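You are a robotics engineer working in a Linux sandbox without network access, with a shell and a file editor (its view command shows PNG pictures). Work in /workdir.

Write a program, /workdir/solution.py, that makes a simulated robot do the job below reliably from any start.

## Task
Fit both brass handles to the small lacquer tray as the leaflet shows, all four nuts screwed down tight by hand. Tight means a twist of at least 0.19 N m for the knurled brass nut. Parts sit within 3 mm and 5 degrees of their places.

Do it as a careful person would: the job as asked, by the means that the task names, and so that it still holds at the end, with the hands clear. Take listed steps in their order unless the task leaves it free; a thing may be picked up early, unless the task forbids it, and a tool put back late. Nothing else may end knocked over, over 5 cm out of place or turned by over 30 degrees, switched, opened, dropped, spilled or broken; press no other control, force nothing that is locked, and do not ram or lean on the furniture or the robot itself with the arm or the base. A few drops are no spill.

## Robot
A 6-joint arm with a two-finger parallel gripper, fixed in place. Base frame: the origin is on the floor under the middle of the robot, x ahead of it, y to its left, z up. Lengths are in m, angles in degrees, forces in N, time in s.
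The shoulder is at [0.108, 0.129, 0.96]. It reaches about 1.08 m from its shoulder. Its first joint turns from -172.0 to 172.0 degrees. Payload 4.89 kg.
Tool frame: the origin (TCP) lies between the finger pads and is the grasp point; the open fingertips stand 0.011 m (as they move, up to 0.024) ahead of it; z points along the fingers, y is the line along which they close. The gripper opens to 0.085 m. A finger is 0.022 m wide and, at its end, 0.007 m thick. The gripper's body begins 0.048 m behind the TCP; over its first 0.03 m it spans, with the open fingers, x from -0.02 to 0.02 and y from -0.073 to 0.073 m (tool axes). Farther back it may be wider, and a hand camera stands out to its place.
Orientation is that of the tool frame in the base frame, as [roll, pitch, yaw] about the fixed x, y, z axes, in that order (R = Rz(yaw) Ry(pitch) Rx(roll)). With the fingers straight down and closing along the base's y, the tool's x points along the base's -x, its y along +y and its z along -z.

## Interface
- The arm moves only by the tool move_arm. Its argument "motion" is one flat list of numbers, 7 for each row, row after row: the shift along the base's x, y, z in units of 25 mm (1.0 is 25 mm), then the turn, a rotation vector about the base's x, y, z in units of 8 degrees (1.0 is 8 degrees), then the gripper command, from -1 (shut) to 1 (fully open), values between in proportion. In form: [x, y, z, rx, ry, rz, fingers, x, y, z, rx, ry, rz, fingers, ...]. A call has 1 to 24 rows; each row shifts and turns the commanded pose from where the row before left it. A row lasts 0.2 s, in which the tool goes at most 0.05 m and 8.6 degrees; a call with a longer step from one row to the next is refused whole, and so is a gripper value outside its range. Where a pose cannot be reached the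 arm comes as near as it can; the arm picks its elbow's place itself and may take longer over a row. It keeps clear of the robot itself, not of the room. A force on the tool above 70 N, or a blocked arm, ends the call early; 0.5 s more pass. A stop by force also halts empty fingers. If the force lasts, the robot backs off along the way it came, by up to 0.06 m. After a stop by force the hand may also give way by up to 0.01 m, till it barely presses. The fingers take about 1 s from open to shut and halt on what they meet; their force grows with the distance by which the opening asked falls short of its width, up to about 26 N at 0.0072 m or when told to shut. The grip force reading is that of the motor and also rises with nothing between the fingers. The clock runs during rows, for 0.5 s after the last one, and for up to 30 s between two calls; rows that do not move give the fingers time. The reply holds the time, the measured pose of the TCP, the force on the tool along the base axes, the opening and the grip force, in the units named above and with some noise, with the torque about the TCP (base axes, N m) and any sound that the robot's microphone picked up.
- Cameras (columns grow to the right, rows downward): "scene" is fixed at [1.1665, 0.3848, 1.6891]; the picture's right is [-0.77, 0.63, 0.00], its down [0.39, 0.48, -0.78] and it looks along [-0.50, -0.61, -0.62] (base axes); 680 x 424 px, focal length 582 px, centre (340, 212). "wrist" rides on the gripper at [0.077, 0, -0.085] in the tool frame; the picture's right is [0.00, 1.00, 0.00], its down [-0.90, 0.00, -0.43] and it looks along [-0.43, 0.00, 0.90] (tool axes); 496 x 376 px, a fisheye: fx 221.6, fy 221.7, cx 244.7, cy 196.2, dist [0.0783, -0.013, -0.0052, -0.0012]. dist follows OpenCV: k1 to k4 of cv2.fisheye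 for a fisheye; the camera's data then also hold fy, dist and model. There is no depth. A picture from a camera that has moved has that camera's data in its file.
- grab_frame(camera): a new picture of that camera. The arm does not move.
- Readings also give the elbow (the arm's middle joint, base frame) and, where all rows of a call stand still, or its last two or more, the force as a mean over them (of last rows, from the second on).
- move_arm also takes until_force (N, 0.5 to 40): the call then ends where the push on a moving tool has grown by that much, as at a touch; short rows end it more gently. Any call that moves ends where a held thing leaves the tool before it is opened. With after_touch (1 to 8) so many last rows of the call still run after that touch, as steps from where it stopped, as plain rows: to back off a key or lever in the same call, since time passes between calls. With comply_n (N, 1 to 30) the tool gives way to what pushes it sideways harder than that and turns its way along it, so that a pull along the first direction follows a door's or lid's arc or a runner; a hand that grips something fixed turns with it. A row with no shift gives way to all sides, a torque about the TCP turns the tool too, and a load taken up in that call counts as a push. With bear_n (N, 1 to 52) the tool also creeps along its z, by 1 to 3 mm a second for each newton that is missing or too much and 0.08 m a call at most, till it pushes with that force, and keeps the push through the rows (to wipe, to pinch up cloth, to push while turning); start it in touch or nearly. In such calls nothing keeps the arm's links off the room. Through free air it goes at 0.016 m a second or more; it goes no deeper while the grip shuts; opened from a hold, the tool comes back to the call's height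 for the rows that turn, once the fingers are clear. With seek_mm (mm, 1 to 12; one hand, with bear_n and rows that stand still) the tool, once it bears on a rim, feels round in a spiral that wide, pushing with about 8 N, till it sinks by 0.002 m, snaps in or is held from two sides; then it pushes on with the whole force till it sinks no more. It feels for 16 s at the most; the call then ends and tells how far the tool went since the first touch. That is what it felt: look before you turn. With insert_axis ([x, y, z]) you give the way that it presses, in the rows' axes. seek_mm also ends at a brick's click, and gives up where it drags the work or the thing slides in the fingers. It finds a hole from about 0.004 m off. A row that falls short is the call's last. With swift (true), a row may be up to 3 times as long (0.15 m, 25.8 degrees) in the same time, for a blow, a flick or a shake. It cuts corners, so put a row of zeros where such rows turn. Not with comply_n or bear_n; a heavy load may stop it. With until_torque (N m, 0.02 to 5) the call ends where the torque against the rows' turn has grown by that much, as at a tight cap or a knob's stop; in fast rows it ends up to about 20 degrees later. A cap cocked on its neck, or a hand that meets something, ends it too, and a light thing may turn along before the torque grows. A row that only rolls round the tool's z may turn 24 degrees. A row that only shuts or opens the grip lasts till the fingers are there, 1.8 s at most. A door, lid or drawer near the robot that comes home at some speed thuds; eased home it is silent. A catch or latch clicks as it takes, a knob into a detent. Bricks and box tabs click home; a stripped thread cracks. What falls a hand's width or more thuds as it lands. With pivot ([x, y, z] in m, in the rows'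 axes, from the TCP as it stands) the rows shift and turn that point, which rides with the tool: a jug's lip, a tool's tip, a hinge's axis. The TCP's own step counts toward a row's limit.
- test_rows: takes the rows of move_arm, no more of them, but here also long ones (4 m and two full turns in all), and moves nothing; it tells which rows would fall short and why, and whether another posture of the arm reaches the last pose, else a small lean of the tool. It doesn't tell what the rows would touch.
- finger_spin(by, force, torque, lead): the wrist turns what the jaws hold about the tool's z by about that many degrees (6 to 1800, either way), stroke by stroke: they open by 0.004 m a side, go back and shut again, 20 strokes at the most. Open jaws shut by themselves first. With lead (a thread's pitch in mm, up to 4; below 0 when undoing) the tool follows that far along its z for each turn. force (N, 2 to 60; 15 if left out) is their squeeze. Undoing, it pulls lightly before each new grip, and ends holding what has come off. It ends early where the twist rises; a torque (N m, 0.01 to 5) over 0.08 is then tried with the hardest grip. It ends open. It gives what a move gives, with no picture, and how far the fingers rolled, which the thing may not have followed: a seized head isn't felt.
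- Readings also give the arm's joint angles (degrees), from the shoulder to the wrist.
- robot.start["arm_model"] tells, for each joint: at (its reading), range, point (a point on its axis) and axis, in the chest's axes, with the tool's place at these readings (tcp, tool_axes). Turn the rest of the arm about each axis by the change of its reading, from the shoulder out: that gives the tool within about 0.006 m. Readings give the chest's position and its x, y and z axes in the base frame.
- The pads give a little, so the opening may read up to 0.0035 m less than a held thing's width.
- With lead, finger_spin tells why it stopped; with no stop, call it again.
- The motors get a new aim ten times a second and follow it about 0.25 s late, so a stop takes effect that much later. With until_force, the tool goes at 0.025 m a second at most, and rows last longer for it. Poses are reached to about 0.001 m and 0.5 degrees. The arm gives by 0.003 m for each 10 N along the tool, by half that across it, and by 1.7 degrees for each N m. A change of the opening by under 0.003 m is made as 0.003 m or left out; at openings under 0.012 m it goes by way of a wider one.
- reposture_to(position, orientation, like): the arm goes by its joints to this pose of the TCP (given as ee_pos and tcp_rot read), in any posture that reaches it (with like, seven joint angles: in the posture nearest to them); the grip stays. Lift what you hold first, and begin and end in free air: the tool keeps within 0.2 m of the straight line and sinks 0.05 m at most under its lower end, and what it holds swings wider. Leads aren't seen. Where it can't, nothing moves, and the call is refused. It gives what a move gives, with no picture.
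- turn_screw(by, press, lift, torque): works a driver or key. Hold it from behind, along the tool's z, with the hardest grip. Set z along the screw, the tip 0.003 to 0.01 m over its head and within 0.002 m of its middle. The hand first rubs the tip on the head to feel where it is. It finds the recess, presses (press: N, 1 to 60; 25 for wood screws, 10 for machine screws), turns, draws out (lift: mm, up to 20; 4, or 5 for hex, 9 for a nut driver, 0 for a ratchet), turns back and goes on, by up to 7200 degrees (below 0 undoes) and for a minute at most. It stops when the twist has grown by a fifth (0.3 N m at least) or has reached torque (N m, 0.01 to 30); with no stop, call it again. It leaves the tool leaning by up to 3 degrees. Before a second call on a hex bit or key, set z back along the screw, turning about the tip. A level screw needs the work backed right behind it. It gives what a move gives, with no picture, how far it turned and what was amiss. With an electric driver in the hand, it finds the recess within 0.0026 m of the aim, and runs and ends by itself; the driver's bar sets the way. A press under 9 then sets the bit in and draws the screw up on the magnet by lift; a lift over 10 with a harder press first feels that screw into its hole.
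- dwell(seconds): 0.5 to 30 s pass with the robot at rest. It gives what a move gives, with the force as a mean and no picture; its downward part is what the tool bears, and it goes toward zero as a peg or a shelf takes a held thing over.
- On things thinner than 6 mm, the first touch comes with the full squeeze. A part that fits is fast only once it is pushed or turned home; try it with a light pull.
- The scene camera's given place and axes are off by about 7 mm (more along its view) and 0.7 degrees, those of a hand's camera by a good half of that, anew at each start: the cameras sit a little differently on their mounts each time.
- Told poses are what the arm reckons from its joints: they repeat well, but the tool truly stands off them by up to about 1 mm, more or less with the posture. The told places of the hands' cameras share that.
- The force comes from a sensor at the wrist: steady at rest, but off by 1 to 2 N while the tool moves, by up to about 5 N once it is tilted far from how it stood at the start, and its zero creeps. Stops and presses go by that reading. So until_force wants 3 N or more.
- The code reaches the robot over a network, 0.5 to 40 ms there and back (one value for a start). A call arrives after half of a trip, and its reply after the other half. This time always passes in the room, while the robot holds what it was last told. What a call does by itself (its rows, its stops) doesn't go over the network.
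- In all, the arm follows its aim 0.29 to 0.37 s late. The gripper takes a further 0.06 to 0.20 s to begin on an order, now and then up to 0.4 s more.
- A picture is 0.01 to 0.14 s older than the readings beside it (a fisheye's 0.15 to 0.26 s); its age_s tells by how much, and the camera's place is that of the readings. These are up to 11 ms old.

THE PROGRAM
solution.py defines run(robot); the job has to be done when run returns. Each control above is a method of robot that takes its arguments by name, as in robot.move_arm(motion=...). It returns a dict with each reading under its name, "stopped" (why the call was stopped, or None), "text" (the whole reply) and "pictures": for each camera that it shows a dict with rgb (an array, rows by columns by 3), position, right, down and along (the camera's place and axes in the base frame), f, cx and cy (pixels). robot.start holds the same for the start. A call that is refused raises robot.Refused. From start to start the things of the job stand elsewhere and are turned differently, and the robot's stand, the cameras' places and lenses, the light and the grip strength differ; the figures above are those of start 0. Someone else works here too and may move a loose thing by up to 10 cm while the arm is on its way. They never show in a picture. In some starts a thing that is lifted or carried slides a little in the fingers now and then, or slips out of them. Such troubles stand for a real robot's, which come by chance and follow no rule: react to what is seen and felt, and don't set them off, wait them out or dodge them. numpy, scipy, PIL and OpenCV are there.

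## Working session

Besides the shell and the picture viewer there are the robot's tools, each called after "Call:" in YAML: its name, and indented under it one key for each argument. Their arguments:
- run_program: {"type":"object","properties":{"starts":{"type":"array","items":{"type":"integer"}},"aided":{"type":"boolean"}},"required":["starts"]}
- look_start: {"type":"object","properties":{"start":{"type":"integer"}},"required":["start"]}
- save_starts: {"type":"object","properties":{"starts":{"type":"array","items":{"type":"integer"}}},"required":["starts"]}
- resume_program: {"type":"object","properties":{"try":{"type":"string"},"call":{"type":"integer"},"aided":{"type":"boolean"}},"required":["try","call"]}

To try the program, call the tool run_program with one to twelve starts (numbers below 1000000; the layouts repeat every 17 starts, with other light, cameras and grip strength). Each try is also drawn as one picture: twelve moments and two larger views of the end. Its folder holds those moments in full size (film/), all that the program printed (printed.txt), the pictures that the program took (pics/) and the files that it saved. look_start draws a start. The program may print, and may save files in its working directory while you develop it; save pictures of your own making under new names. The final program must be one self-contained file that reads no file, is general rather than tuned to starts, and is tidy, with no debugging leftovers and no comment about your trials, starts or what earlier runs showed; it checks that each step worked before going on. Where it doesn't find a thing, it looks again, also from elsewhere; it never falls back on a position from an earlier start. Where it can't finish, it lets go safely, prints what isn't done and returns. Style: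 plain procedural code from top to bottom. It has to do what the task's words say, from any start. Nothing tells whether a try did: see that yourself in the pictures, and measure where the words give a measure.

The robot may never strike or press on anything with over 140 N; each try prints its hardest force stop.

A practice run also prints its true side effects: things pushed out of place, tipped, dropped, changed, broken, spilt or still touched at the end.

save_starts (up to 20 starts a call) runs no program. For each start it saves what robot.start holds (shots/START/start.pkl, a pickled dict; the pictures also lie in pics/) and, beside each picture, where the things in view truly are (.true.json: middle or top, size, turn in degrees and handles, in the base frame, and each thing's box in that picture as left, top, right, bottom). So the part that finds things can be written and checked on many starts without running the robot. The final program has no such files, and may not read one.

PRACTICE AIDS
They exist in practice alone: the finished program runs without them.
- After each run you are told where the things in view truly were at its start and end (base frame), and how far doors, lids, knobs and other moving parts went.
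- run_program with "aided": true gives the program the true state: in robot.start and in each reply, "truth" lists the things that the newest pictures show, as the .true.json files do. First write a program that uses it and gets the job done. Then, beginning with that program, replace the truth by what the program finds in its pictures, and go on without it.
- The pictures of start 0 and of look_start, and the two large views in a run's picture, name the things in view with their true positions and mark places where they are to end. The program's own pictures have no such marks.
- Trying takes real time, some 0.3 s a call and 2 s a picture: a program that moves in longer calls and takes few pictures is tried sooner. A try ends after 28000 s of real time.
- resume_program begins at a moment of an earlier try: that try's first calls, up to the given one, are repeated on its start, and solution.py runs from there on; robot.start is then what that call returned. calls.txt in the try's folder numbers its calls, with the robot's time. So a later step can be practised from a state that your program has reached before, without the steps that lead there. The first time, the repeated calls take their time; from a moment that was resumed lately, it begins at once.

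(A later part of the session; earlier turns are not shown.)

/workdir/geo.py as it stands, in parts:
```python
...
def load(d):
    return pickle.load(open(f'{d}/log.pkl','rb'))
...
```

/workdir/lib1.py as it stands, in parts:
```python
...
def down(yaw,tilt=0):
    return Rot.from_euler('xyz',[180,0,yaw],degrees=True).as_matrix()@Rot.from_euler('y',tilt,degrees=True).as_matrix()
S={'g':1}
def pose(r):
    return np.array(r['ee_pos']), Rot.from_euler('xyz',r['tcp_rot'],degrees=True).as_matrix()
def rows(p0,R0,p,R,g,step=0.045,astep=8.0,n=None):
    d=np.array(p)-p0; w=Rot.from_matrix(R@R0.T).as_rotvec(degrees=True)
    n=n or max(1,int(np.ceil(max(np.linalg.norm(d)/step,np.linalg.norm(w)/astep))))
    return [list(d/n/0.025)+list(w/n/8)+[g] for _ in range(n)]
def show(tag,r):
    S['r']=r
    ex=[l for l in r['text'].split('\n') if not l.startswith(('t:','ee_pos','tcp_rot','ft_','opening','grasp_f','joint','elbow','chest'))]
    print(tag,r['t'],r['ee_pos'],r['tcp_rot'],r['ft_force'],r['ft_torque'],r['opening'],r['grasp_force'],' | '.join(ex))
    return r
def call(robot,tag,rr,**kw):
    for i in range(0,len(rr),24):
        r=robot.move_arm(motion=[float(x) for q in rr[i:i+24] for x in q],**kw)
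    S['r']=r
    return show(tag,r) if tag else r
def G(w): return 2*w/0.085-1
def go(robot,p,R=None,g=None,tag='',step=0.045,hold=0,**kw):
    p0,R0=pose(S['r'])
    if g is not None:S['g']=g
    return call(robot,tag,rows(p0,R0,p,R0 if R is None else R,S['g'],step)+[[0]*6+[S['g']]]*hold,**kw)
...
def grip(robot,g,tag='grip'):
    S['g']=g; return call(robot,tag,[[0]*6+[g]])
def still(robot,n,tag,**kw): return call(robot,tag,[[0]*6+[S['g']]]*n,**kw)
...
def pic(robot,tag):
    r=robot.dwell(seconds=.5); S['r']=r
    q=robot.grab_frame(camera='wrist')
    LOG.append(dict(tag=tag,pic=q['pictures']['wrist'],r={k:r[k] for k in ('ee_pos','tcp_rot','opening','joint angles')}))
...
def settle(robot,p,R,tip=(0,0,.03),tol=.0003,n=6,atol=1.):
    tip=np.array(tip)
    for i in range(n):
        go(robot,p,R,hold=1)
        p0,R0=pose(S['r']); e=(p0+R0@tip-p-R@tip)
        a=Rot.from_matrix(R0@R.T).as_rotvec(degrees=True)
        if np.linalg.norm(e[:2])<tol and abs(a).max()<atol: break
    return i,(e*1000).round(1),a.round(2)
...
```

View /workdir/a.png

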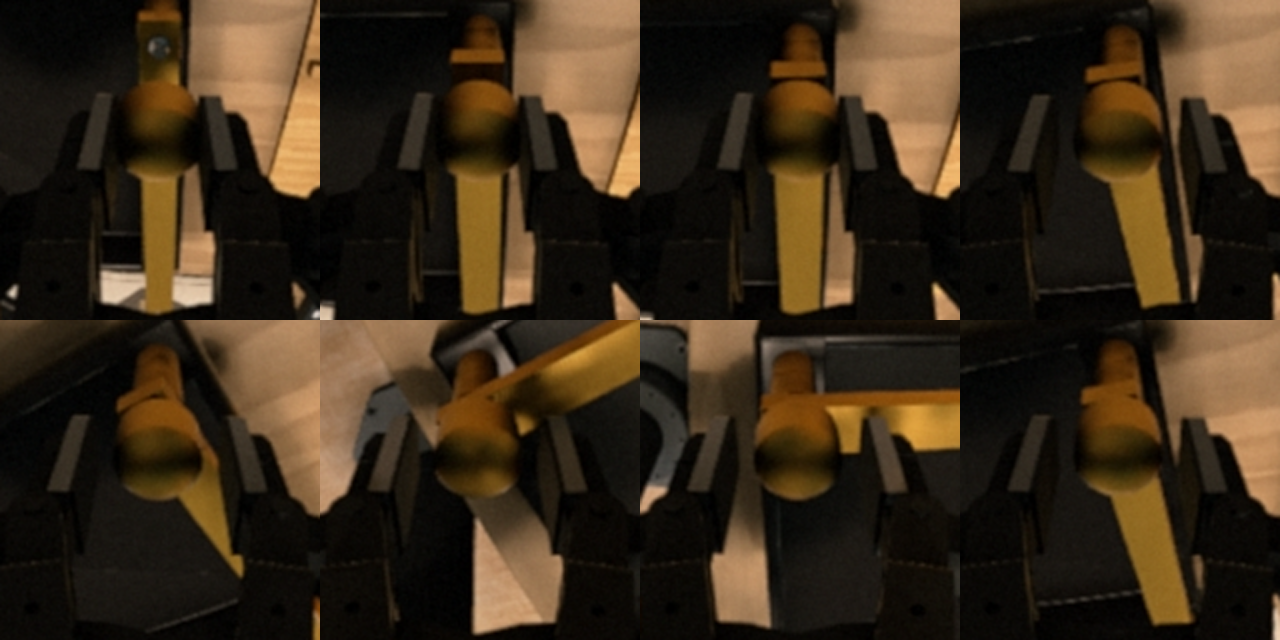

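```bash
cd /workdir
cat > truth_tab.py <<'E'
import json,glob,sys,numpy as np
def truth(s):
    return json.load(open(glob.glob(f'shots/{s}/pics/*scene*.true.json')[0]))['things']
def j1(p): return np.degrees(np.arctan2(p[1],p[0]-.06)-np.arcsin(.134/np.hypot(p[0]-.06,p[1])))
if __name__=='__main__':
  for s in range(17):
    T=truth(s); t=[t for t in T if 'tray' in t['name']][0]
    a=np.radians(t['yaw']); e1=np.array([np.cos(a),np.sin(a)]); e2=np.array([-e1[1],e1[0]]); c=np.array(t['centre'][:2])
    if e1[0]<0:e1=-e1
    if e2[1]<0:e2=-e2
    bx=min(b['centre'][0] for b in T if 'bar' in b['name'])
    P=[c-.163*e1+k*.103*e2 for k in (1,0,-1)]
    print(s,c,t['yaw'],' '.join(f'({p[0]:.3f},{p[1]:.3f}) {j1(p):.0f}' for p in P),'gap',round(bx-.024-max((c+.18*e1+k*.12*e2)[0] for k in (1,-1)),3))
E
python truth_tab.py; python - <<'E'
import pickle,numpy as np
for s in range(17):
    d=pickle.load(open(f'/workdir/shots/{s}/start.pkl','rb'))
    m=d['arm_model']
    if s==0: print(m)
    print(s,d['chest position'],d['ee_pos'],d['elbow'],d['joint angles'])
E
```

```text
0 [ 0.326 -0.442] -175.0 (0.155,-0.354) -96 (0.164,-0.456) -94 (0.173,-0.559) -92 gap 0.061
1 [0.37  0.224] -92.0 (0.261,0.065) -22 (0.364,0.061) -14 (0.467,0.058) -11 gap -0.138
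2 [ 0.195 -0.495] 8.0 (0.019,-0.416) -114 (0.034,-0.518) -108 (0.048,-0.620) -104 gap 0.037
3 [ 0.215 -0.536] 179.0 (0.054,-0.430) -109 (0.052,-0.533) -105 (0.050,-0.636) -103 gap 0.08
4 [ 0.256 -0.456] 178.0 (0.097,-0.347) -107 (0.093,-0.450) -103 (0.090,-0.553) -101 gap 0.049
5 [ 0.162 -0.604] -177.0 (-0.006,-0.510) -113 (-0.001,-0.613) -108 (0.005,-0.715) -105 gap 0.063
6 [ 0.189 -0.598] -1.0 (0.028,-0.492) -110 (0.026,-0.595) -106 (0.024,-0.698) -104 gap 0.063
7 [ 0.196 -0.485] 178.0 (0.037,-0.376) -114 (0.033,-0.479) -109 (0.030,-0.582) -106 gap 0.047
8 [ 0.256 -0.508] -179.0 (0.091,-0.408) -105 (0.093,-0.511) -101 (0.095,-0.614) -99 gap 0.089
9 [ 0.35  -0.467] -178.0 (0.184,-0.370) -92 (0.187,-0.473) -91 (0.191,-0.576) -90 gap 0.043
10 [ 0.261 -0.445] -172.0 (0.085,-0.366) -107 (0.100,-0.468) -102 (0.114,-0.570) -98 gap 0.021
11 [ 0.278 -0.489] 179.0 (0.117,-0.383) -102 (0.115,-0.486) -99 (0.113,-0.589) -98 gap 0.087
12 [ 0.109 -0.513] -178.0 (-0.057,-0.416) -124 (-0.054,-0.519) -117 (-0.050,-0.622) -112 gap 0.084
13 [ 0.161 -0.477] -176.0 (-0.009,-0.386) -120 (-0.002,-0.488) -113 (0.006,-0.591) -108 gap 0.063
14 [ 0.167 -0.436] -175.0 (-0.004,-0.348) -123 (0.005,-0.450) -114 (0.014,-0.553) -109 gap 0.07
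15 [ 0.373 -0.48 ] 178.0 (0.214,-0.371) -87 (0.210,-0.474) -88 (0.207,-0.577) -89 gap 0.02
16 [ 0.298 -0.536] -172.0 (0.122,-0.457) -99 (0.137,-0.559) -96 (0.151,-0.661) -94 gap 0.084
{'at': [-20.31, -1.08, 0.0, 96.31, 95.24, 90.01, -20.31], 'range': [[-170.0, 170.0], [-95.0, 112.0], [0.0, 0.0], [2.0, 164.0], [-66.0, 273.0], [-170.0, 170.0], [-175.0, 175.0]], 'point': [[0.06, 0.0, 0.0], [0.1079, 0.1294, 0.0], [0.1079, 0.1294, 0.0], [0.0549, 0.0093, 0.4249], [0.421, -0.1262, 0.3892], [0.4651, -0.0071, 0.3892], [0.5589, -0.0418, 0.2892]], 'axis': [[0.0, 0.0, 1.0], [0.3471, 0.9378, 0.0], [0.0, 0.0, 0.0], [0.3471, 0.9378, 0.0], [-0.3471, -0.9378, 0.0], [-0.9378, 0.3471, -0.0001], [0.0001, -0.0001, -1.0]], 'slides': [False, False, False, False, False, False, False], 'tcp': [0.5589, -0.0418, 0.1471], 'tool_axes': [[-1.0, 0.0001, -0.0001], [0.0001, 1.0, -0.0001], [0.0001, -0.0001, -1.0]]}
0 [-0.0001, 0.0001, 0.9598] [0.559, -0.0417, 1.107] [0.0551, 0.009, 1.385] [-20.3, -1.1, 0.0, 96.3, 95.2, 90.0, -20.3]
1 [0.0001, -0.0, 0.9601] [0.1581, 0.504, 1.0454] [0.0608, 0.0171, 1.385] [63.9, 2.1, 0.0, 102.2, 104.4, 90.0, 63.9]
2 [0.0, 0.0001, 0.96] [0.1555, -0.4235, 1.0897] [0.0739, 0.076, 1.378] [-95.3, -10.5, 0.0, 107.3, 97.0, 90.0, -95.3]
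3 [0.0001, -0.0001, 0.96] [0.0003, -0.5603, 1.0616] [0.0448, -0.061, 1.38] [-109.9, 8.5, 0.0, 92.8, 101.3, 90.0, -109.9]
4 [-0.0001, 0.0001, 0.96] [0.1673, -0.5308, 1.0125] [0.0639, -0.054, 1.3819] [-92.9, 7.3, 0.0, 101.7, 109.0, 90.0, -92.9]
5 [0.0, -0.0001, 0.9601] [0.618, -0.1503, 1.0731] [0.129, -0.0299, 1.3782] [-28.5, 10.2, 0.0, 89.1, 99.3, 90.0, -28.5]
6 [0.0001, -0.0001, 0.9601] [0.2618, -0.386, 1.1022] [0.0541, 0.076, 1.3779] [-80.3, -10.3, 0.0, 105.3, 95.0, 90.0, -80.3]
7 [0.0, -0.0, 0.9601] [0.1074, -0.5299, 1.0682] [0.0619, -0.03, 1.384] [-99.5, 4.0, 0.0, 96.8, 100.9, 90.0, -99.5]
8 [0.0001, -0.0, 0.9599] [0.0324, -0.5176, 1.0705] [0.062, -0.0171, 1.385] [-108.0, 2.1, 0.0, 98.6, 100.6, 90.0, -108.1]
9 [0.0001, 0.0, 0.96] [0.5714, -0.1114, 1.0763] [0.0812, -0.0029, 1.3851] [-27.1, 2.6, 0.0, 97.1, 99.8, 90.0, -27.1]
10 [-0.0001, 0.0, 0.96] [0.1135, -0.4806, 1.0279] [0.069, 0.0091, 1.3851] [-99.8, -1.3, 0.0, 108.4, 107.0, 90.0, -99.8]
11 [-0.0001, 0.0001, 0.9599] [0.4013, -0.1904, 1.0936] [-0.0149, 0.0981, 1.367] [-49.1, -16.9, 0.0, 111.4, 94.5, 90.1, -49.0]
12 [-0.0001, -0.0001, 0.9599] [0.0222, -0.5953, 1.0296] [0.037, -0.1001, 1.3721] [-106.6, 14.0, 0.0, 91.0, 104.9, 90.0, -106.6]
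13 [-0.0001, -0.0001, 0.9598] [0.5352, -0.2873, 1.0353] [0.108, -0.038, 1.3811] [-45.1, 8.2, 0.0, 97.1, 105.2, 90.0, -45.1]
14 [-0.0, -0.0002, 0.96] [0.458, -0.1342, 1.0282] [0.0012, 0.0531, 1.378] [-37.2, -10.7, 0.0, 116.6, 105.9, 90.0, -37.2]
15 [-0.0, 0.0, 0.9599] [0.2175, -0.4272, 1.0635] [0.0639, 0.05, 1.382] [-86.9, -6.7, 0.0, 108.0, 101.3, 90.0, -87.0]
16 [-0.0, 0.0001, 0.9599] [0.4735, -0.1371, 1.0238] [0.016, 0.0409, 1.381] [-36.2, -8.1, 0.0, 115.2, 107.0, 90.0, -36.2]
```

```bash
cd /workdir; cat lib1.py > solution.py; cat >> solution.py <<'E'
def run(robot):
    S['r']=robot.dwell(seconds=.5); S['g']=-1
    R=down(95.3)
    s=np.array([.4784,-.3240])
    for o in (5,4,3.2,2.6,2.2,1.8,1.4,1.0):
        t=s+[o/1000,0]
        e=settle(robot,np.array([*t,.889]),R)
        r=call(robot,'',[[0,0,-.04,0,0,0,-1]]*9,until_force=3)
        r2=still(robot,3,'')
        print(o,e[1],r['ee_pos'],r['ft_force'],r2['ft_force'],r2['opening'],bool(r['stopped']))
        r=call(robot,'',[[0,0,.04,0,0,0,-1]]*6,until_force=4)
        print('  up',r['ee_pos'],r['ft_force'],r['stopped'])
        if r['stopped']: break
    call(robot,'',[[0,0,-.04,0,0,0,-1]]*3,until_force=3)
    r=show('spin',robot.finger_spin(by=1800,lead=1.5,torque=.25))
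    r=show('spin',robot.finger_spin(by=90,lead=1.5,torque=.3))
    go(robot,[*s,P()[2]],R,G(.036)); grip(robot,-1)
    for i in range(8): call(robot,'tw',[[0,0,0,0,0,-.25,-1],[0]*6+[-1],[0]*6+[-1]])
    grip(robot,G(.036)); go(robot,[*s,.93],R)
E
```

```text
(no output)
```

Call:
resume_program:
  try: "011_start0"
  call: 85

```text
start 0: the program ran to its end; ended at 297 s after 74 calls; force stops 0; side effects: none; picture: runs/012_start0/film.png
truly, at the start (base frame, m): small lacquer tray middle [0.326, -0.442, 0.809], turned -175.0 degrees; brass post middle [0.737, -0.47, 0.788], turned 90.0 degrees; brass post middle [0.737, -0.279, 0.768], turned 5.0 degrees; brass post middle [0.716, -0.389, 0.788], turned 35.0 degrees; brass post middle [0.701, -0.477, 0.788], turned 56.0 degrees; brass handle bar middle [0.655, -0.432, 0.783], turned 180.0 degrees; brass handle bar middle [0.601, -0.432, 0.783], turned 180.0 degrees; knurled brass nut middle [0.801, -0.303, 0.775], turned 25.0 degrees; knurled brass nut middle [0.768, -0.403, 0.78], turned 0.0 degrees; knurled brass nut middle [0.806, -0.471, 0.775], turned -157.0 degrees; knurled brass nut middle [0.768, -0.519, 0.78], turned 0.0 degrees
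truly, at the end (base frame, m): small lacquer tray middle [0.326, -0.441, 0.809], turned -175.0 degrees; brass post middle [0.479, -0.323, 0.82], turned -175.0 degrees; brass post middle [0.737, -0.279, 0.768], turned 5.0 degrees; brass post middle [0.498, -0.528, 0.82], turned 40.0 degrees; brass post middle [0.701, -0.477, 0.788], turned 56.0 degrees; brass handle bar middle [0.655, -0.432, 0.783], turned 180.0 degrees; brass handle bar middle [0.488, -0.427, 0.845], turned -175.0 degrees; knurled brass nut middle [0.801, -0.303, 0.775], turned 25.0 degrees; knurled brass nut middle [0.479, -0.324, 0.863], turned -40.0 degrees; knurled brass nut middle [0.806, -0.471, 0.775], turned -157.0 degrees; knurled brass nut middle [0.768, -0.519, 0.78], turned 0.0 degrees; handle parts board middle [0.685, -0.432, 0.77], turned 180.0 degrees; left table drawer middle [0.7, -0.46, 0.65], slid to 0.0 (shut 0.0, open 0.33); tray leaflet middle [0.377, -0.696, 0.893], turned -180.0 degrees; television remote middle [0.68, -0.669, 0.772], turned 90.0 degrees
truly, parts that move: left table drawer slides from 0 (shut) to 330 (open) mm: 0 at the start, 0 to 0 on the way, 0 at the end
256 True
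  up [0.4813, -0.3237, 0.8909] [0.3, 0.1, -0.8] None
2.6 [0.7 0.3 0.1] [0.4818, -0.3237, 0.8852] [0.9, -0.4, 0.7] [0.6, -0.2, 0.7] 0.0256 True
  up [0.4817, -0.3234, 0.8913] [0.4, -0.2, -0.9] None
2.2 [-0.3  0.1  0.4] [0.4801, -0.3238, 0.8851] [-0.2, -0.3, 0.1] [0.0, -0.4, -0.1] 0.0256 True
  up [0.4802, -0.3237, 0.891] [0.1, 0.2, -0.5] None
1.8 [-0.   0.6 -0.4] [0.4802, -0.3237, 0.8851] [-0.3, 0.0, 0.3] [-0.3, -0.1, 0.3] 0.0256 True
  up [0.4801, -0.3238, 0.8914] [0.6, 0.2, -1.1] None
1.4 [-0.3  0.3  0. ] [0.4787, -0.324, 0.8833] [0.1, 0.4, -0.7] [0.5, 0.3, -0.4] 0.0256 True
  up [0.4788, -0.324, 0.8834] [-0.1, 0.7, 0.7] stopped in row 3: the force on the tool changed by as much as was asked; the commanded pose now lies on the row's line, as far along as the tool got
spin 258.9 [0.4792, -0.3244, 0.8816] [-179.5, 0.0, -24.5] [-0.3, 0.2, -0.5] [-0.04, -0.05, 0.03] 0.0384 0.0 mean force: [-0.28, 0.27, -0.58] | fingers rolled: 1020.0 | strokes: 7
spin 280.5 [0.4791, -0.3243, 0.882] [-179.5, -0.1, 5.4] [-0.5, 0.1, -0.1] [-0.04, -0.08, 0.02] 0.0384 0.1 mean force: [-0.08, -0.1, -0.14] | fingers rolled: 90.0 | strokes: 2
grip 284.8 [0.4791, -0.3245, 0.8815] [-180.0, -0.1, 95.4] [2.9, 0.5, -0.1] [-0.11, -0.04, 0.01] 0.0256 26.1 mean force: [2.07, 0.54, -0.13]
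tw 286.1 [0.4791, -0.3245, 0.8815] [179.9, -0.1, 93.4] [4.7, 0.1, 0.0] [-0.04, 0.01, 0.04] 0.0256 26.2 mean force: [5.17, 0.14, 0.2]
tw 287.3 [0.479, -0.3245, 0.8815] [179.9, -0.1, 91.5] [5.4, 0.1, 0.0] [-0.03, 0.09, 0.04] 0.0256 25.6 mean force: [5.07, 0.13, 0.04]
tw 288.6 [0.479, -0.3245, 0.8815] [179.9, -0.1, 89.4] [5.2, 0.5, -0.2] [-0.07, 0.07, 0.03] 0.0256 25.3 mean force: [5.21, 0.5, -0.24]
tw 289.8 [0.4789, -0.3245, 0.8815] [179.9, -0.1, 87.4] [5.0, 0.5, -0.7] [-0.07, 0.04, 0.04] 0.0256 25.8 mean force: [5.2, 0.4, -0.49]
tw 291.0 [0.4789, -0.3245, 0.8815] [179.9, -0.1, 85.4] [4.6, 0.6, -0.4] [-0.08, -0.01, 0.04] 0.0256 25.9 mean force: [4.8, 0.46, -0.23]
tw 292.3 [0.4789, -0.3245, 0.8815] [179.9, -0.1, 83.5] [5.2, 0.9, -0.4] [-0.12, 0.05, 0.02] 0.0256 26.2 mean force: [5.11, 0.71, -0.32]
tw 293.5 [0.4788, -0.3245, 0.8815] [179.9, -0.1, 81.3] [5.2, 0.4, -0.3] [-0.06, 0.06, 0.02] 0.0256 26.3 mean force: [5.28, 0.34, -0.35]
tw 294.8 [0.4788, -0.3244, 0.8815] [179.9, -0.2, 79.4] [4.8, -0.1, -0.3] [0.01, 0.02, 0.03] 0.0256 25.8 mean force: [5.12, -0.05, -0.12]
grip 296.4 [0.4788, -0.3244, 0.8815] [179.9, -0.2, 79.4] [0.0, -0.1, -0.1] [0.02, -0.01, 0.02] 0.0364 0.2 mean force: [0.18, -0.15, -0.05]
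```

```bash
cd /workdir; head -18 runs/012_start0/printed.txt | cut -c1-250
```

```text
5 [ 0.1 -0.3 -0.3] [0.4834, -0.3245, 0.8854] [0.3, 0.3, 0.3] [0.5, 0.1, 0.1] 0.0256 True
  up [0.4833, -0.3243, 0.8913] [0.1, -0.4, -1.1] None
4 [0.2 0.6 0.3] [0.4827, -0.3235, 0.885] [0.2, 0.8, -0.1] [0.5, 0.7, 0.2] 0.0256 True
  up [0.4826, -0.3232, 0.8909] [0.4, 0.2, -1.2] None
3.2 [-0.1  0.2  0.2] [0.4816, -0.3238, 0.8849] [0.3, -0.4, 0.6] [0.4, -0.2, 0.0] 0.0256 True
  up [0.4813, -0.3237, 0.8909] [0.3, 0.1, -0.8] None
2.6 [0.7 0.3 0.1] [0.4818, -0.3237, 0.8852] [0.9, -0.4, 0.7] [0.6, -0.2, 0.7] 0.0256 True
  up [0.4817, -0.3234, 0.8913] [0.4, -0.2, -0.9] None
2.2 [-0.3  0.1  0.4] [0.4801, -0.3238, 0.8851] [-0.2, -0.3, 0.1] [0.0, -0.4, -0.1] 0.0256 True
  up [0.4802, -0.3237, 0.891] [0.1, 0.2, -0.5] None
1.8 [-0.   0.6 -0.4] [0.4802, -0.3237, 0.8851] [-0.3, 0.0, 0.3] [-0.3, -0.1, 0.3] 0.0256 True
  up [0.4801, -0.3238, 0.8914] [0.6, 0.2, -1.1] None
1.4 [-0.3  0.3  0. ] [0.4787, -0.324, 0.8833] [0.1, 0.4, -0.7] [0.5, 0.3, -0.4] 0.0256 True
  up [0.4788, -0.324, 0.8834] [-0.1, 0.7, 0.7] stopped in row 3: the force on the tool changed by as much as was asked; the commanded pose now lies on the row's line, as far along as the tool got
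spin 258.9 [0.4792, -0.3244, 0.8816] [-179.5, 0.0, -24.5] [-0.3, 0.2, -0.5] [-0.04, -0.05, 0.03] 0.0384 0.0 mean force: [-0.28, 0.27, -0.58] | fingers rolled: 1020.0 | strokes: 7
spin 280.5 [0.4791, -0.3243, 0.882] [-179.5, -0.1, 5.4] [-0.5, 0.1, -0.1] [-0.04, -0.08, 0.02] 0.0384 0.1 mean force: [-0.08, -0.1, -0.14] | fingers rolled: 90.0 | strokes: 2
grip 284.8 [0.4791, -0.3245, 0.8815] [-180.0, -0.1, 95.4] [2.9, 0.5, -0.1] [-0.11, -0.04, 0.01] 0.0256 26.1 mean force: [2.07, 0.54, -0.13]
tw 286.1 [0.4791, -0.3245, 0.8815] [179.9, -0.1, 93.4] [4.7, 0.1, 0.0] [-0.04, 0.01, 0.04] 0.0256 26.2 mean force: [5.17, 0.14, 0.2]
```

```bash
cd /workdir
cat >> lib1.py <<'E'
def track(robot,poses,tag='',**kw):
    p0,R0=pose(S['r']); rr=[]
    for p,R,g in poses:
        if p is None: rr.append([0]*6+[g])
        else: rr+=rows(p0,R0,p,R,g); p0,R0=np.array(p),R
        S['g']=g
    return call(robot,tag,rr,**kw)
E
cat lib1.py > solution.py; cat >> solution.py <<'E'
def run(robot):
    S['r']=robot.dwell(seconds=.5); S['g']=-1
    s=np.array([.4784,-.3240])
    grip(robot,G(.04)); go(robot,[*s,.92])
    print(down(180,35).round(2))
    tau=35
    def at(yaw,z):
        R=down(yaw,tau); return np.array([*s,z])-R@[0.004,0,.0135],R
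    p,R=at(190,.90); go(robot,p,R); 
    z=.8685
    p,R=at(190,z); go(robot,p,R,step=.01); pic(robot,'tilt')
    for k in range(30):
        zz=max(z-k*.00025,.8645)
        track(robot,[(*at(190,zz),G(.036)),(None,None,G(.036)),(None,None,-1)])
        f0=S['r']['ft_force']
        r=track(robot,[(*at(y,zz),-1) for y in np.arange(182.5,129,-7.5)],until_torque=.2)
        r2=still(robot,2,'')
        p,R=pose(r2); tq=np.array(r2['ft_torque'])+np.cross(p-[*s,.855],r2['ft_force'])
        print(k,r['t'],f0,r2['ft_force'],tq[2].round(2),r2['tcp_rot'],r2['opening'],r['stopped'])
        if tq[2]>.2:
            for i in range(8):
                y=S['r']['tcp_rot'][2]%360-2
                r2=track(robot,[(*at(y,zz),-1),(None,None,-1),(None,None,-1)]); p,R=pose(r2); tq=np.array(r2['ft_torque'])+np.cross(p-[*s,.855],r2['ft_force'])
                print('  ',y,tq[2].round(2),r2['ft_force'],r2['opening'],r2['text'].split('\n')[-1][:60])
            pic(robot,'tight'); break
        y=S['r']['tcp_rot'][2]%360
        track(robot,[(None,None,G(.036))]+[(*at(y,zz),G(.036)) for y in np.linspace(y,190,9)[1:]])
    grip(robot,G(.04)); go(robot,[*s,.93])
E
```

```text
(no output)
```

Call:
resume_program:
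  try: "011_start0"
  call: 96

```text
start 0: the program ran to its end; ended at 353 s after 129 calls; force stops 0; side effects: none; picture: runs/013_start0/film.png
truly, at the start (base frame, m): small lacquer tray middle [0.326, -0.442, 0.809], turned -175.0 degrees; brass post middle [0.737, -0.47, 0.788], turned 90.0 degrees; brass post middle [0.737, -0.279, 0.768], turned 5.0 degrees; brass post middle [0.716, -0.389, 0.788], turned 35.0 degrees; brass post middle [0.701, -0.477, 0.788], turned 56.0 degrees; brass handle bar middle [0.655, -0.432, 0.783], turned 180.0 degrees; brass handle bar middle [0.601, -0.432, 0.783], turned 180.0 degrees; knurled brass nut middle [0.801, -0.303, 0.775], turned 25.0 degrees; knurled brass nut middle [0.768, -0.403, 0.78], turned 0.0 degrees; knurled brass nut middle [0.806, -0.471, 0.775], turned -157.0 degrees; knurled brass nut middle [0.768, -0.519, 0.78], turned 0.0 degrees
truly, at the end (base frame, m): small lacquer tray middle [0.325, -0.441, 0.809], turned -174.0 degrees; brass post middle [0.476, -0.322, 0.82], turned -173.0 degrees; brass post middle [0.737, -0.279, 0.768], turned 5.0 degrees; brass post middle [0.497, -0.527, 0.82], turned 40.0 degrees; brass post middle [0.701, -0.477, 0.788], turned 56.0 degrees; brass handle bar middle [0.655, -0.432, 0.783], turned 180.0 degrees; brass handle bar middle [0.486, -0.424, 0.845], turned -174.0 degrees; knurled brass nut middle [0.801, -0.303, 0.775], turned 25.0 degrees; knurled brass nut middle [0.477, -0.322, 0.866], turned -89.0 degrees; knurled brass nut middle [0.806, -0.471, 0.775], turned -157.0 degrees; knurled brass nut middle [0.768, -0.519, 0.78], turned 0.0 degrees; handle parts board middle [0.685, -0.432, 0.77], turned 180.0 degrees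; remote power key middle [0.672, -0.6, 0.784], slid to -0.0 (shut 0.0, open 0.002); left table drawer middle [0.7, -0.46, 0.65], slid to 0.0 (shut 0.0, open 0.33); tray leaflet middle [0.377, -0.696, 0.893], turned -180.0 degrees; remote louder key middle [0.67, -0.634, 0.784], slid to -0.0 (shut 0.0, open 0.002)
truly, parts that move: left table drawer slides from 0 (shut) to 330 (open) mm: 0 at the start, 0 to 0 on the way, 0 at the end; remote power key slides from 0 (shut) to 2 (open) mm: -0 at the start, -0 to -0 on the way, -0 at the end; remote louder key slides from 0 (shut) to 2 (open) mm: -0 at the start, -0 to -0 on the way, -0 at the end; remote channel key slides from 0 (shut) to 2 (open) mm: -0 at the start, -0 to -0 on the way, -0 at the end
stopped in row 3: the torque grew by the amount asked; the commanded pose is now the measured one
17 265.9 [4.5, 8.2, 9.9] [2.6, 2.9, 0.9] 0.02 [179.7, -34.1, -173.1] 0.0256 stopped in row 3: the torque grew by the amount asked; the commanded pose is now the measured one
18 272.6 [5.6, 8.6, 9.5] [2.4, 2.9, 3.2] 0.09 [179.6, -34.4, -172.9] 0.0252 stopped in row 3: the torque grew by the amount asked; the commanded pose is now the measured one
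19 279.6 [4.5, 10.1, 12.5] [3.1, 3.3, 0.4] 0.05 [179.9, -34.0, -173.4] 0.0256 stopped in row 3: the torque grew by the amount asked; the commanded pose is now the measured one
20 286.4 [3.6, 8.2, 7.9] [3.1, 1.2, 0.1] 0.04 [179.7, -34.1, -173.5] 0.0256 stopped in row 3: the torque grew by the amount asked; the commanded pose is now the measured one
21 293.3 [3.5, 8.9, 8.0] [1.9, 2.9, 3.1] 0.12 [179.4, -34.2, -174.0] 0.0256 stopped in row 3: the torque grew by the amount asked; the commanded pose is now the measured one
22 299.8 [3.8, 8.7, 8.5] [2.4, 2.9, 3.5] 0.05 [180.0, -34.7, -174.0] 0.0256 stopped in row 3: the torque grew by the amount asked; the commanded pose is now the measured one
23 306.9 [2.6, 7.7, 8.9] [2.1, 2.9, 3.4] 0.04 [179.8, -34.4, -174.4] 0.0256 stopped in row 3: the torque grew by the amount asked; the commanded pose is now the measured one
24 313.4 [3.6, 8.0, 8.6] [2.4, 2.9, 3.3] 0.05 [179.8, -34.3, -173.3] 0.0252 stopped in row 3: the torque grew by the amount asked; the commanded pose is now the measured one
25 320.3 [3.5, 7.5, 8.0] [2.5, 1.7, 0.9] -0.01 [179.8, -34.4, -173.1] 0.0252 stopped in row 3: the torque grew by the amount asked; the commanded pose is now the measured one
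26 326.8 [1.7, 7.7, 7.9] [3.0, 1.8, 0.8] 0.08 [179.4, -34.4, -173.3] 0.0252 stopped in row 3: the torque grew by the amount asked; the commanded pose is now the measured one
27 333.7 [5.2, 6.9, 7.7] [3.1, 1.2, 1.5] 0.03 [179.8, -34.2, -174.0] 0.0256 stopped in row 3: the torque grew by the amount asked; the commanded pose is now the measured one
28 340.6 [2.9, 9.2, 8.3] [2.3, 2.8, 0.8] 0.06 [179.8, -34.0, -173.9] 0.0256 stopped in row 3: the torque grew by the amount asked; the commanded pose is now the measured one
29 346.9 [4.1, 8.5, 7.4] [3.0, 2.3, 0.4] 0.03 [179.9, -34.2, -173.6] 0.0256 stopped in row 3: the torque grew by the amount asked; the commanded pose is now the measured one
grip 352.2 [0.4893, -0.3224, 0.8732] [-179.7, -35.1, -170.5] [1.3, 1.4, 0.8] [-0.14, 0.06, 0.08] 0.04 0.0 mean force: [1.34, 1.37, 1.59]
```

```bash
cd /workdir; head -22 runs/013_start0/printed.txt | cut -c1-150
```

```text
grip 131.1 [0.4777, -0.3248, 0.8838] [179.9, 0.2, 95.0] [0.4, -0.3, -0.1] [0.02, 0.06, 0.01] 0.0404 0.1 mean force: [1.29, 0.4, -0.73]
[[-0.82  0.   -0.57]
 [ 0.    1.    0.  ]
 [ 0.57  0.   -0.82]]
0 141.4 [1.2, -1.6, 0.8] [2.1, -3.3, 0.7] 0.16 [180.0, -34.9, 129.6] 0.0256 None
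1 150.6 [1.1, 0.8, 0.5] [1.2, 0.6, 0.2] 0.15 [-179.9, -34.8, 129.9] 0.0256 None
2 160.1 [0.6, 0.2, 0.7] [0.5, -0.5, -0.1] 0.13 [-179.7, -34.8, 129.9] 0.0252 None
3 169.6 [1.0, 0.3, 1.6] [0.5, 1.0, 0.3] 0.04 [179.9, -34.9, 149.6] 0.0256 stopped in row 6: the torque grew by the amount asked; the commanded pose is
4 177.6 [0.3, 2.3, 0.8] [-1.7, 3.0, 0.8] 0.11 [179.9, -34.9, 129.8] 0.0256 None
5 185.3 [0.1, 2.9, 1.0] [0.6, 2.9, 2.7] 0.19 [179.9, -35.0, 130.1] 0.0256 None
6 192.3 [0.2, 0.4, 3.6] [0.9, 1.4, 0.3] 0.05 [-179.7, -34.9, 169.3] 0.0252 stopped in row 5: the torque grew by the amount asked; the commanded pose i
7 198.8 [0.9, 2.9, 2.9] [0.3, 1.5, 0.3] 0.03 [-179.6, -34.6, -175.8] 0.0256 stopped in row 3: the torque grew by the amount asked; the commanded pose 
8 205.4 [1.7, 2.2, 4.8] [3.0, 2.4, -0.1] 0.08 [179.9, -34.5, -173.8] 0.0252 stopped in row 3: the torque grew by the amount asked; the commanded pose 
9 211.9 [2.3, 2.6, 4.1] [3.0, 1.7, 0.7] -0.01 [-179.9, -34.1, -173.7] 0.0252 stopped in row 3: the torque grew by the amount asked; the commanded pose
10 218.5 [1.4, 2.7, 6.2] [2.3, 2.4, -0.4] 0.12 [-180.0, -34.8, -173.7] 0.0252 stopped in row 3: the torque grew by the amount asked; the commanded pos
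11 225.5 [3.3, 5.1, 7.1] [0.5, 1.2, 0.5] 0.02 [179.8, -34.3, 171.8] 0.0256 stopped in row 3: the torque grew by the amount asked; the commanded pose i
12 232.0 [-0.5, 4.9, 9.4] [0.2, 1.4, 0.6] 0.07 [179.8, -34.4, -172.7] 0.0252 stopped in row 3: the torque grew by the amount asked; the commanded pose
13 238.8 [4.5, 6.5, 7.6] [0.4, 1.6, 0.8] 0.06 [-179.9, -34.1, -174.2] 0.0256 stopped in row 3: the torque grew by the amount asked; the commanded pose
14 245.3 [4.2, 6.8, 6.9] [2.5, 3.6, 3.8] 0.03 [179.9, -34.1, -174.2] 0.0256 stopped in row 3: the torque grew by the amount asked; the commanded pose 
15 252.3 [4.9, 7.9, 9.6] [4.1, 2.3, 2.4] -0.0 [179.6, -34.3, -173.3] 0.0256 stopped in row 3: the torque grew by the amount asked; the commanded pose 
16 259.4 [5.2, 6.8, 9.2] [3.1, 2.1, 0.6] 0.06 [-179.9, -34.2, -173.9] 0.0256 stopped in row 3: the torque grew by the amount asked; the commanded pose
17 265.9 [4.5, 8.2, 9.9] [2.6, 2.9, 0.9] 0.02 [179.7, -34.1, -173.1] 0.0256 stopped in row 3: the torque grew by the amount asked; the commanded pose 
```

```bash
cd /workdir; cat lib1.py > solution.py; cat >> solution.py <<'E'
def run(robot):
    S['r']=robot.dwell(seconds=.5); S['g']=-1
    s=np.array([.4784,-.3240])
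    grip(robot,G(.04)); go(robot,[*s,.92])
    tau=35
    def at(yaw,z):
        R=down(yaw,tau); return np.array([*s,z])-R@[-.011,0,.0225],R
    p,R=at(190,.89); go(robot,p,R); 
    z=.857
    p,R=at(190,z); go(robot,p,R,step=.01); pic(robot,'tilt')
    def twist(r):
        p,R=pose(r); return (np.array(r['ft_torque'])+np.cross(p-[*s,.855],r['ft_force']))[2]
    for k in range(32):
        zz=max(z-k*.00025,.853)
        track(robot,[(*at(190,zz),G(.036)),(None,None,G(.036)),(None,None,-1)])
        f0=S['r']['ft_force']
        r=track(robot,[(*at(y,zz),-1) for y in np.arange(182.5,129,-7.5)],until_torque=.25)
        r2=still(robot,2,''); r3=grip(robot,G(.036),'')
        t=twist(r2)-twist(r3)
        print(k,f0,r2['ft_force'],t.round(2),twist(r3).round(2),r2['tcp_rot'],r2['opening'],str(r['stopped'])[:16])
        y=S['r']['tcp_rot'][2]%360
        track(robot,[(*at(y,zz),G(.036)) for y in np.linspace(y,190,9)[1:]])
        if t>.2:
            grip(robot,-1,''); t0=twist(S['r'])
            for y in np.arange(188,170,-2):
                r2=track(robot,[(*at(y,zz),-1),(None,None,-1),(None,None,-1)])
                print('  ',y,(twist(r2)-t0).round(2),r2['ft_force'],r2['opening'],r2['text'].split('\n')[-1][:60])
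            pic(robot,'tight'); break
    grip(robot,G(.04)); go(robot,[*s,.93])
E
```

```text
(no output)
```

Call:
resume_program:
  try: "011_start0"
  call: 96

```text
start 0: the program ran to its end; ended at 415 s after 169 calls; force stops 0; side effects: none; picture: runs/014_start0/film.png
truly, at the start (base frame, m): small lacquer tray middle [0.326, -0.442, 0.809], turned -175.0 degrees; brass post middle [0.737, -0.47, 0.788], turned 90.0 degrees; brass post middle [0.737, -0.279, 0.768], turned 5.0 degrees; brass post middle [0.716, -0.389, 0.788], turned 35.0 degrees; brass post middle [0.701, -0.477, 0.788], turned 56.0 degrees; brass handle bar middle [0.655, -0.432, 0.783], turned 180.0 degrees; brass handle bar middle [0.601, -0.432, 0.783], turned 180.0 degrees; knurled brass nut middle [0.801, -0.303, 0.775], turned 25.0 degrees; knurled brass nut middle [0.768, -0.403, 0.78], turned 0.0 degrees; knurled brass nut middle [0.806, -0.471, 0.775], turned -157.0 degrees; knurled brass nut middle [0.768, -0.519, 0.78], turned 0.0 degrees
truly, at the end (base frame, m): small lacquer tray middle [0.326, -0.441, 0.809], turned -175.0 degrees; brass post middle [0.478, -0.323, 0.82], turned -175.0 degrees; brass post middle [0.737, -0.279, 0.768], turned 5.0 degrees; brass post middle [0.498, -0.528, 0.82], turned 40.0 degrees; brass post middle [0.701, -0.477, 0.788], turned 56.0 degrees; brass handle bar middle [0.655, -0.432, 0.783], turned 180.0 degrees; brass handle bar middle [0.488, -0.426, 0.845], turned -174.0 degrees; knurled brass nut middle [0.801, -0.303, 0.775], turned 25.0 degrees; knurled brass nut middle [0.478, -0.323, 0.862], turned -1.0 degrees; knurled brass nut middle [0.806, -0.471, 0.775], turned -157.0 degrees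; knurled brass nut middle [0.768, -0.519, 0.78], turned 0.0 degrees; handle parts board middle [0.685, -0.432, 0.77], turned 180.0 degrees; remote power key middle [0.672, -0.6, 0.784], slid to -0.0 (shut 0.0, open 0.002); left table drawer middle [0.7, -0.46, 0.65], slid to 0.0 (shut 0.0, open 0.33); tray leaflet middle [0.377, -0.696, 0.893], turned -180.0 degrees; remote louder key middle [0.67, -0.634, 0.784], slid to -0.0 (shut 0.0, open 0.002)
truly, parts that move: left table drawer slides from 0 (shut) to 330 (open) mm: 0 at the start, 0 to 0 on the way, 0 at the end; remote power key slides from 0 (shut) to 2 (open) mm: -0 at the start, -0 to -0 on the way, -0 at the end; remote louder key slides from 0 (shut) to 2 (open) mm: -0 at the start, -0 to -0 on the way, -0 at the end
0256 None
4 [1.1, 0.5, 0.5] [1.8, 2.2, 0.7] -0.03 0.11 [-179.9, -34.8, 130.2] 0.0256 None
5 [0.5, 2.7, 0.7] [1.3, 1.2, 0.2] -0.04 0.14 [-179.8, -35.2, 129.8] 0.0252 None
6 [0.6, 0.2, -0.2] [-2.8, 1.9, 1.1] 0.03 0.13 [179.9, -35.5, 130.4] 0.0256 None
7 [0.3, 1.1, 0.9] [3.6, -1.1, 0.0] 0.01 0.13 [179.9, -35.0, 130.1] 0.0256 None
8 [1.6, 2.4, 0.3] [1.9, -0.3, -4.3] 0.02 0.14 [-179.9, -35.3, 129.7] 0.0252 None
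9 [1.0, 3.0, 0.5] [-1.2, 2.7, 0.1] 0.04 0.13 [-179.8, -35.1, 130.2] 0.0256 None
10 [0.7, 2.9, 1.3] [-1.1, 3.0, -0.1] 0.01 0.14 [180.0, -35.3, 130.1] 0.0256 None
11 [0.0, 3.1, 1.5] [1.9, 1.7, 0.3] -0.04 0.21 [-179.9, -34.9, 130.3] 0.0252 None
12 [0.7, 2.7, 0.5] [0.7, 1.5, -0.1] 0.0 0.08 [-179.8, -35.1, 129.9] 0.0256 None
13 [0.7, 3.4, 0.9] [1.3, 1.3, 0.2] 0.01 0.09 [179.9, -35.0, 129.9] 0.0256 None
14 [0.2, 3.2, 0.7] [-2.9, 4.9, 4.2] 0.03 0.16 [179.9, -35.2, 130.3] 0.0252 None
15 [0.3, 2.4, 1.0] [2.1, -0.5, -4.0] -0.0 0.14 [-179.9, -35.0, 130.0] 0.0256 None
16 [1.0, 4.8, 0.5] [2.4, 3.0, -0.1] 0.02 0.09 [179.7, -35.1, 130.2] 0.0256 None
17 [-0.1, 3.9, 0.8] [1.0, 2.2, 0.0] 0.03 0.09 [-179.9, -35.1, 130.1] 0.0252 None
18 [0.1, 1.5, 0.9] [-1.8, 2.9, 0.8] 0.05 0.14 [-179.8, -35.1, 129.9] 0.0256 None
19 [0.8, 2.0, 0.6] [-1.1, 2.9, 1.2] 0.05 0.08 [180.0, -35.3, 130.0] 0.0256 None
20 [0.8, 3.2, 1.1] [2.8, 3.5, 0.2] 0.01 0.12 [180.0, -35.0, 130.0] 0.0252 None
21 [1.0, 1.7, 0.4] [1.4, 1.8, 0.2] 0.03 0.07 [-179.9, -35.1, 129.5] 0.0256 None
22 [0.7, 0.9, 0.9] [1.4, -0.6, -3.6] -0.02 0.12 [179.9, -34.9, 130.2] 0.0256 None
23 [0.3, 3.7, 1.0] [1.2, 1.3, 0.2] 0.04 0.17 [-179.8, -35.1, 130.3] 0.0252 None
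24 [1.3, 3.4, 1.1] [2.6, 1.6, 0.5] -0.22 0.11 [-179.8, -35.1, 168.7] 0.0252 stopped in row 4
25 [0.4, 4.4, 2.3] [0.9, 0.0, 1.6] -0.27 0.05 [-179.9, -35.1, -171.4] 0.0252 stopped in row 2
26 [0.3, 2.8, 0.6] [1.6, -0.1, 0.2] -0.26 0.16 [-179.9, -35.2, 164.0] 0.0252 stopped in row 6
27 [-0.1, 2.4, 0.1] [-0.2, 1.4, -0.3] -0.3 0.1 [-179.7, -35.2, 140.9] 0.0252 stopped in row 8
28 [1.3, -1.1, 0.3] [0.1, 0.6, 0.4] -0.15 0.07 [179.9, -35.2, -175.5] 0.0252 stopped in row 3
29 [0.6, 4.1, 2.5] [-0.9, 0.0, 0.6] -0.26 0.1 [179.7, -35.1, -171.9] 0.0252 stopped in row 2
30 [0.9, 3.0, 1.9] [-1.1, 0.2, 1.1] -0.2 0.06 [-180.0, -35.0, -171.8] 0.0256 stopped in row 2
31 [0.5, 5.2, 2.4] [0.4, 0.4, 0.5] -0.25 0.1 [179.7, -35.0, -172.3] 0.0252 stopped in row 2
grip 413.5 [0.4828, -0.3234, 0.8781] [-179.9, -34.8, -170.5] [0.6, 0.9, 0.6] [-0.1, -0.02, 0.08] 0.04 0.1 mean force: [0.46, 1.1, 0.57]
```

```bash
cd /workdir; head -24 runs/014_start0/printed.txt | cut -c1-110
```

```text
grip 131.1 [0.4777, -0.3248, 0.8839] [179.9, 0.2, 95.0] [0.4, -0.3, -0.1] [0.02, 0.06, 0.01] 0.0404 0.1 mean f
0 [1.3, -0.5, 0.9] [1.8, 1.6, 0.1] -0.02 0.15 [-180.0, -35.1, 130.0] 0.0256 None
1 [0.4, 2.4, 0.3] [2.1, 1.7, 0.3] -0.02 0.12 [-179.8, -34.8, 130.0] 0.0256 None
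2 [0.3, 3.2, 0.9] [2.0, 1.4, 0.0] 0.04 0.12 [-179.9, -35.0, 130.0] 0.0252 None
3 [0.8, 0.5, 0.9] [2.4, 0.8, -0.5] -0.01 0.15 [-179.9, -35.1, 130.1] 0.0256 None
4 [1.1, 0.5, 0.5] [1.8, 2.2, 0.7] -0.03 0.11 [-179.9, -34.8, 130.2] 0.0256 None
5 [0.5, 2.7, 0.7] [1.3, 1.2, 0.2] -0.04 0.14 [-179.8, -35.2, 129.8] 0.0252 None
6 [0.6, 0.2, -0.2] [-2.8, 1.9, 1.1] 0.03 0.13 [179.9, -35.5, 130.4] 0.0256 None
7 [0.3, 1.1, 0.9] [3.6, -1.1, 0.0] 0.01 0.13 [179.9, -35.0, 130.1] 0.0256 None
8 [1.6, 2.4, 0.3] [1.9, -0.3, -4.3] 0.02 0.14 [-179.9, -35.3, 129.7] 0.0252 None
9 [1.0, 3.0, 0.5] [-1.2, 2.7, 0.1] 0.04 0.13 [-179.8, -35.1, 130.2] 0.0256 None
10 [0.7, 2.9, 1.3] [-1.1, 3.0, -0.1] 0.01 0.14 [180.0, -35.3, 130.1] 0.0256 None
11 [0.0, 3.1, 1.5] [1.9, 1.7, 0.3] -0.04 0.21 [-179.9, -34.9, 130.3] 0.0252 None
12 [0.7, 2.7, 0.5] [0.7, 1.5, -0.1] 0.0 0.08 [-179.8, -35.1, 129.9] 0.0256 None
13 [0.7, 3.4, 0.9] [1.3, 1.3, 0.2] 0.01 0.09 [179.9, -35.0, 129.9] 0.0256 None
14 [0.2, 3.2, 0.7] [-2.9, 4.9, 4.2] 0.03 0.16 [179.9, -35.2, 130.3] 0.0252 None
15 [0.3, 2.4, 1.0] [2.1, -0.5, -4.0] -0.0 0.14 [-179.9, -35.0, 130.0] 0.0256 None
16 [1.0, 4.8, 0.5] [2.4, 3.0, -0.1] 0.02 0.09 [179.7, -35.1, 130.2] 0.0256 None
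17 [-0.1, 3.9, 0.8] [1.0, 2.2, 0.0] 0.03 0.09 [-179.9, -35.1, 130.1] 0.0252 None
18 [0.1, 1.5, 0.9] [-1.8, 2.9, 0.8] 0.05 0.14 [-179.8, -35.1, 129.9] 0.0256 None
19 [0.8, 2.0, 0.6] [-1.1, 2.9, 1.2] 0.05 0.08 [180.0, -35.3, 130.0] 0.0256 None
20 [0.8, 3.2, 1.1] [2.8, 3.5, 0.2] 0.01 0.12 [180.0, -35.0, 130.0] 0.0252 None
21 [1.0, 1.7, 0.4] [1.4, 1.8, 0.2] 0.03 0.07 [-179.9, -35.1, 129.5] 0.0256 None
22 [0.7, 0.9, 0.9] [1.4, -0.6, -3.6] -0.02 0.12 [179.9, -34.9, 130.2] 0.0256 None
```

```bash
cd /workdir
grep -n "tight\|^2[2-4] " runs/014_start0/printed.txt | head -3 >/dev/null; python - <<'E'
import pickle
for s in (0,2,14):
    L=pickle.load(open(f'/workdir/runs/004_start{s}/log.pkl','rb'))['log']
    print([(l['tag'],l['r'].get('grasp_force'),l['r']['opening']) for l in L if l['tag'] in('shut','half')])
E
sed -n 190,205p runs/014_start0/calls.txt | tr '\n' ';'; cat lib1.py > solution.py; cat >> solution.py <<'E'
def run(robot):
    S['r']=robot.dwell(seconds=.5); S['g']=-1
    s=np.array([.4784,-.3240])
    grip(robot,G(.04)); go(robot,[*s,.92])
    tau=35
    def at(yaw,z):
        R=down(yaw,tau); return np.array([*s,z])-R@[-.011,0,.0225],R
    p,R=at(190,.89); go(robot,p,R); 
    z=.857
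    p,R=at(190,z); go(robot,p,R,step=.01)
    def twist(r):
        p,R=pose(r); return (np.array(r['ft_torque'])+np.cross(p-[*s,.855],r['ft_force']))[2]
    for k in range(29):
        zz=max(z-k*.00025,.853)
        r2=track(robot,[(*at(190,zz),G(.036)),(None,None,-1)]+[(*at(y,zz),-1) for y in np.arange(182.5,129,-7.5)])
        r4=robot.dwell(seconds=.5)
        r3=grip(robot,G(.036),'')
        if k>19: print(k,r2['ft_force'],twist(r2).round(2),twist(r4).round(2),twist(r3).round(2),r2['tcp_rot'],r2['opening'],str(r2['stopped'])[:16])
        y=S['r']['tcp_rot'][2]%360
        track(robot,[(*at(y,zz),G(.036)) for y in np.linspace(y,190,9)[1:]])
    grip(robot,G(.04)); go(robot,[*s,.91]);go(robot,[*s,.91],down(95))
    go(robot,[*s,.8775],down(95),step=.01);
    for t in (.2,.3,.4,.6):
        show('spin',robot.finger_spin(by=90,lead=1.5,torque=t))
    go(robot,[*s,.93])
E
```

```text
[('shut', None, 0.0), ('shut', None, 0.0), ('half', None, 0.042)]
[('shut', None, 0.0), ('shut', None, 0.0), ('half', None, 0.0428)]
[('shut', None, 0.0), ('shut', None, 0.0), ('half', None, 0.0428)]
190 293.6 s move_arm;191 294.6 s move_arm;192 295.9 s move_arm;193 298.1 s move_arm;194 300.1 s move_arm;195 302.3 s move_arm;196 303.3 s move_arm;197 304.6 s move_arm;198 306.8 s move_arm;199 308.5 s move_arm;200 310.7 s move_arm;201 311.8 s move_arm;202 313.0 s move_arm;203 315.2 s move_arm;204 317.3 s move_arm;205 319.6 s move_arm;
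```

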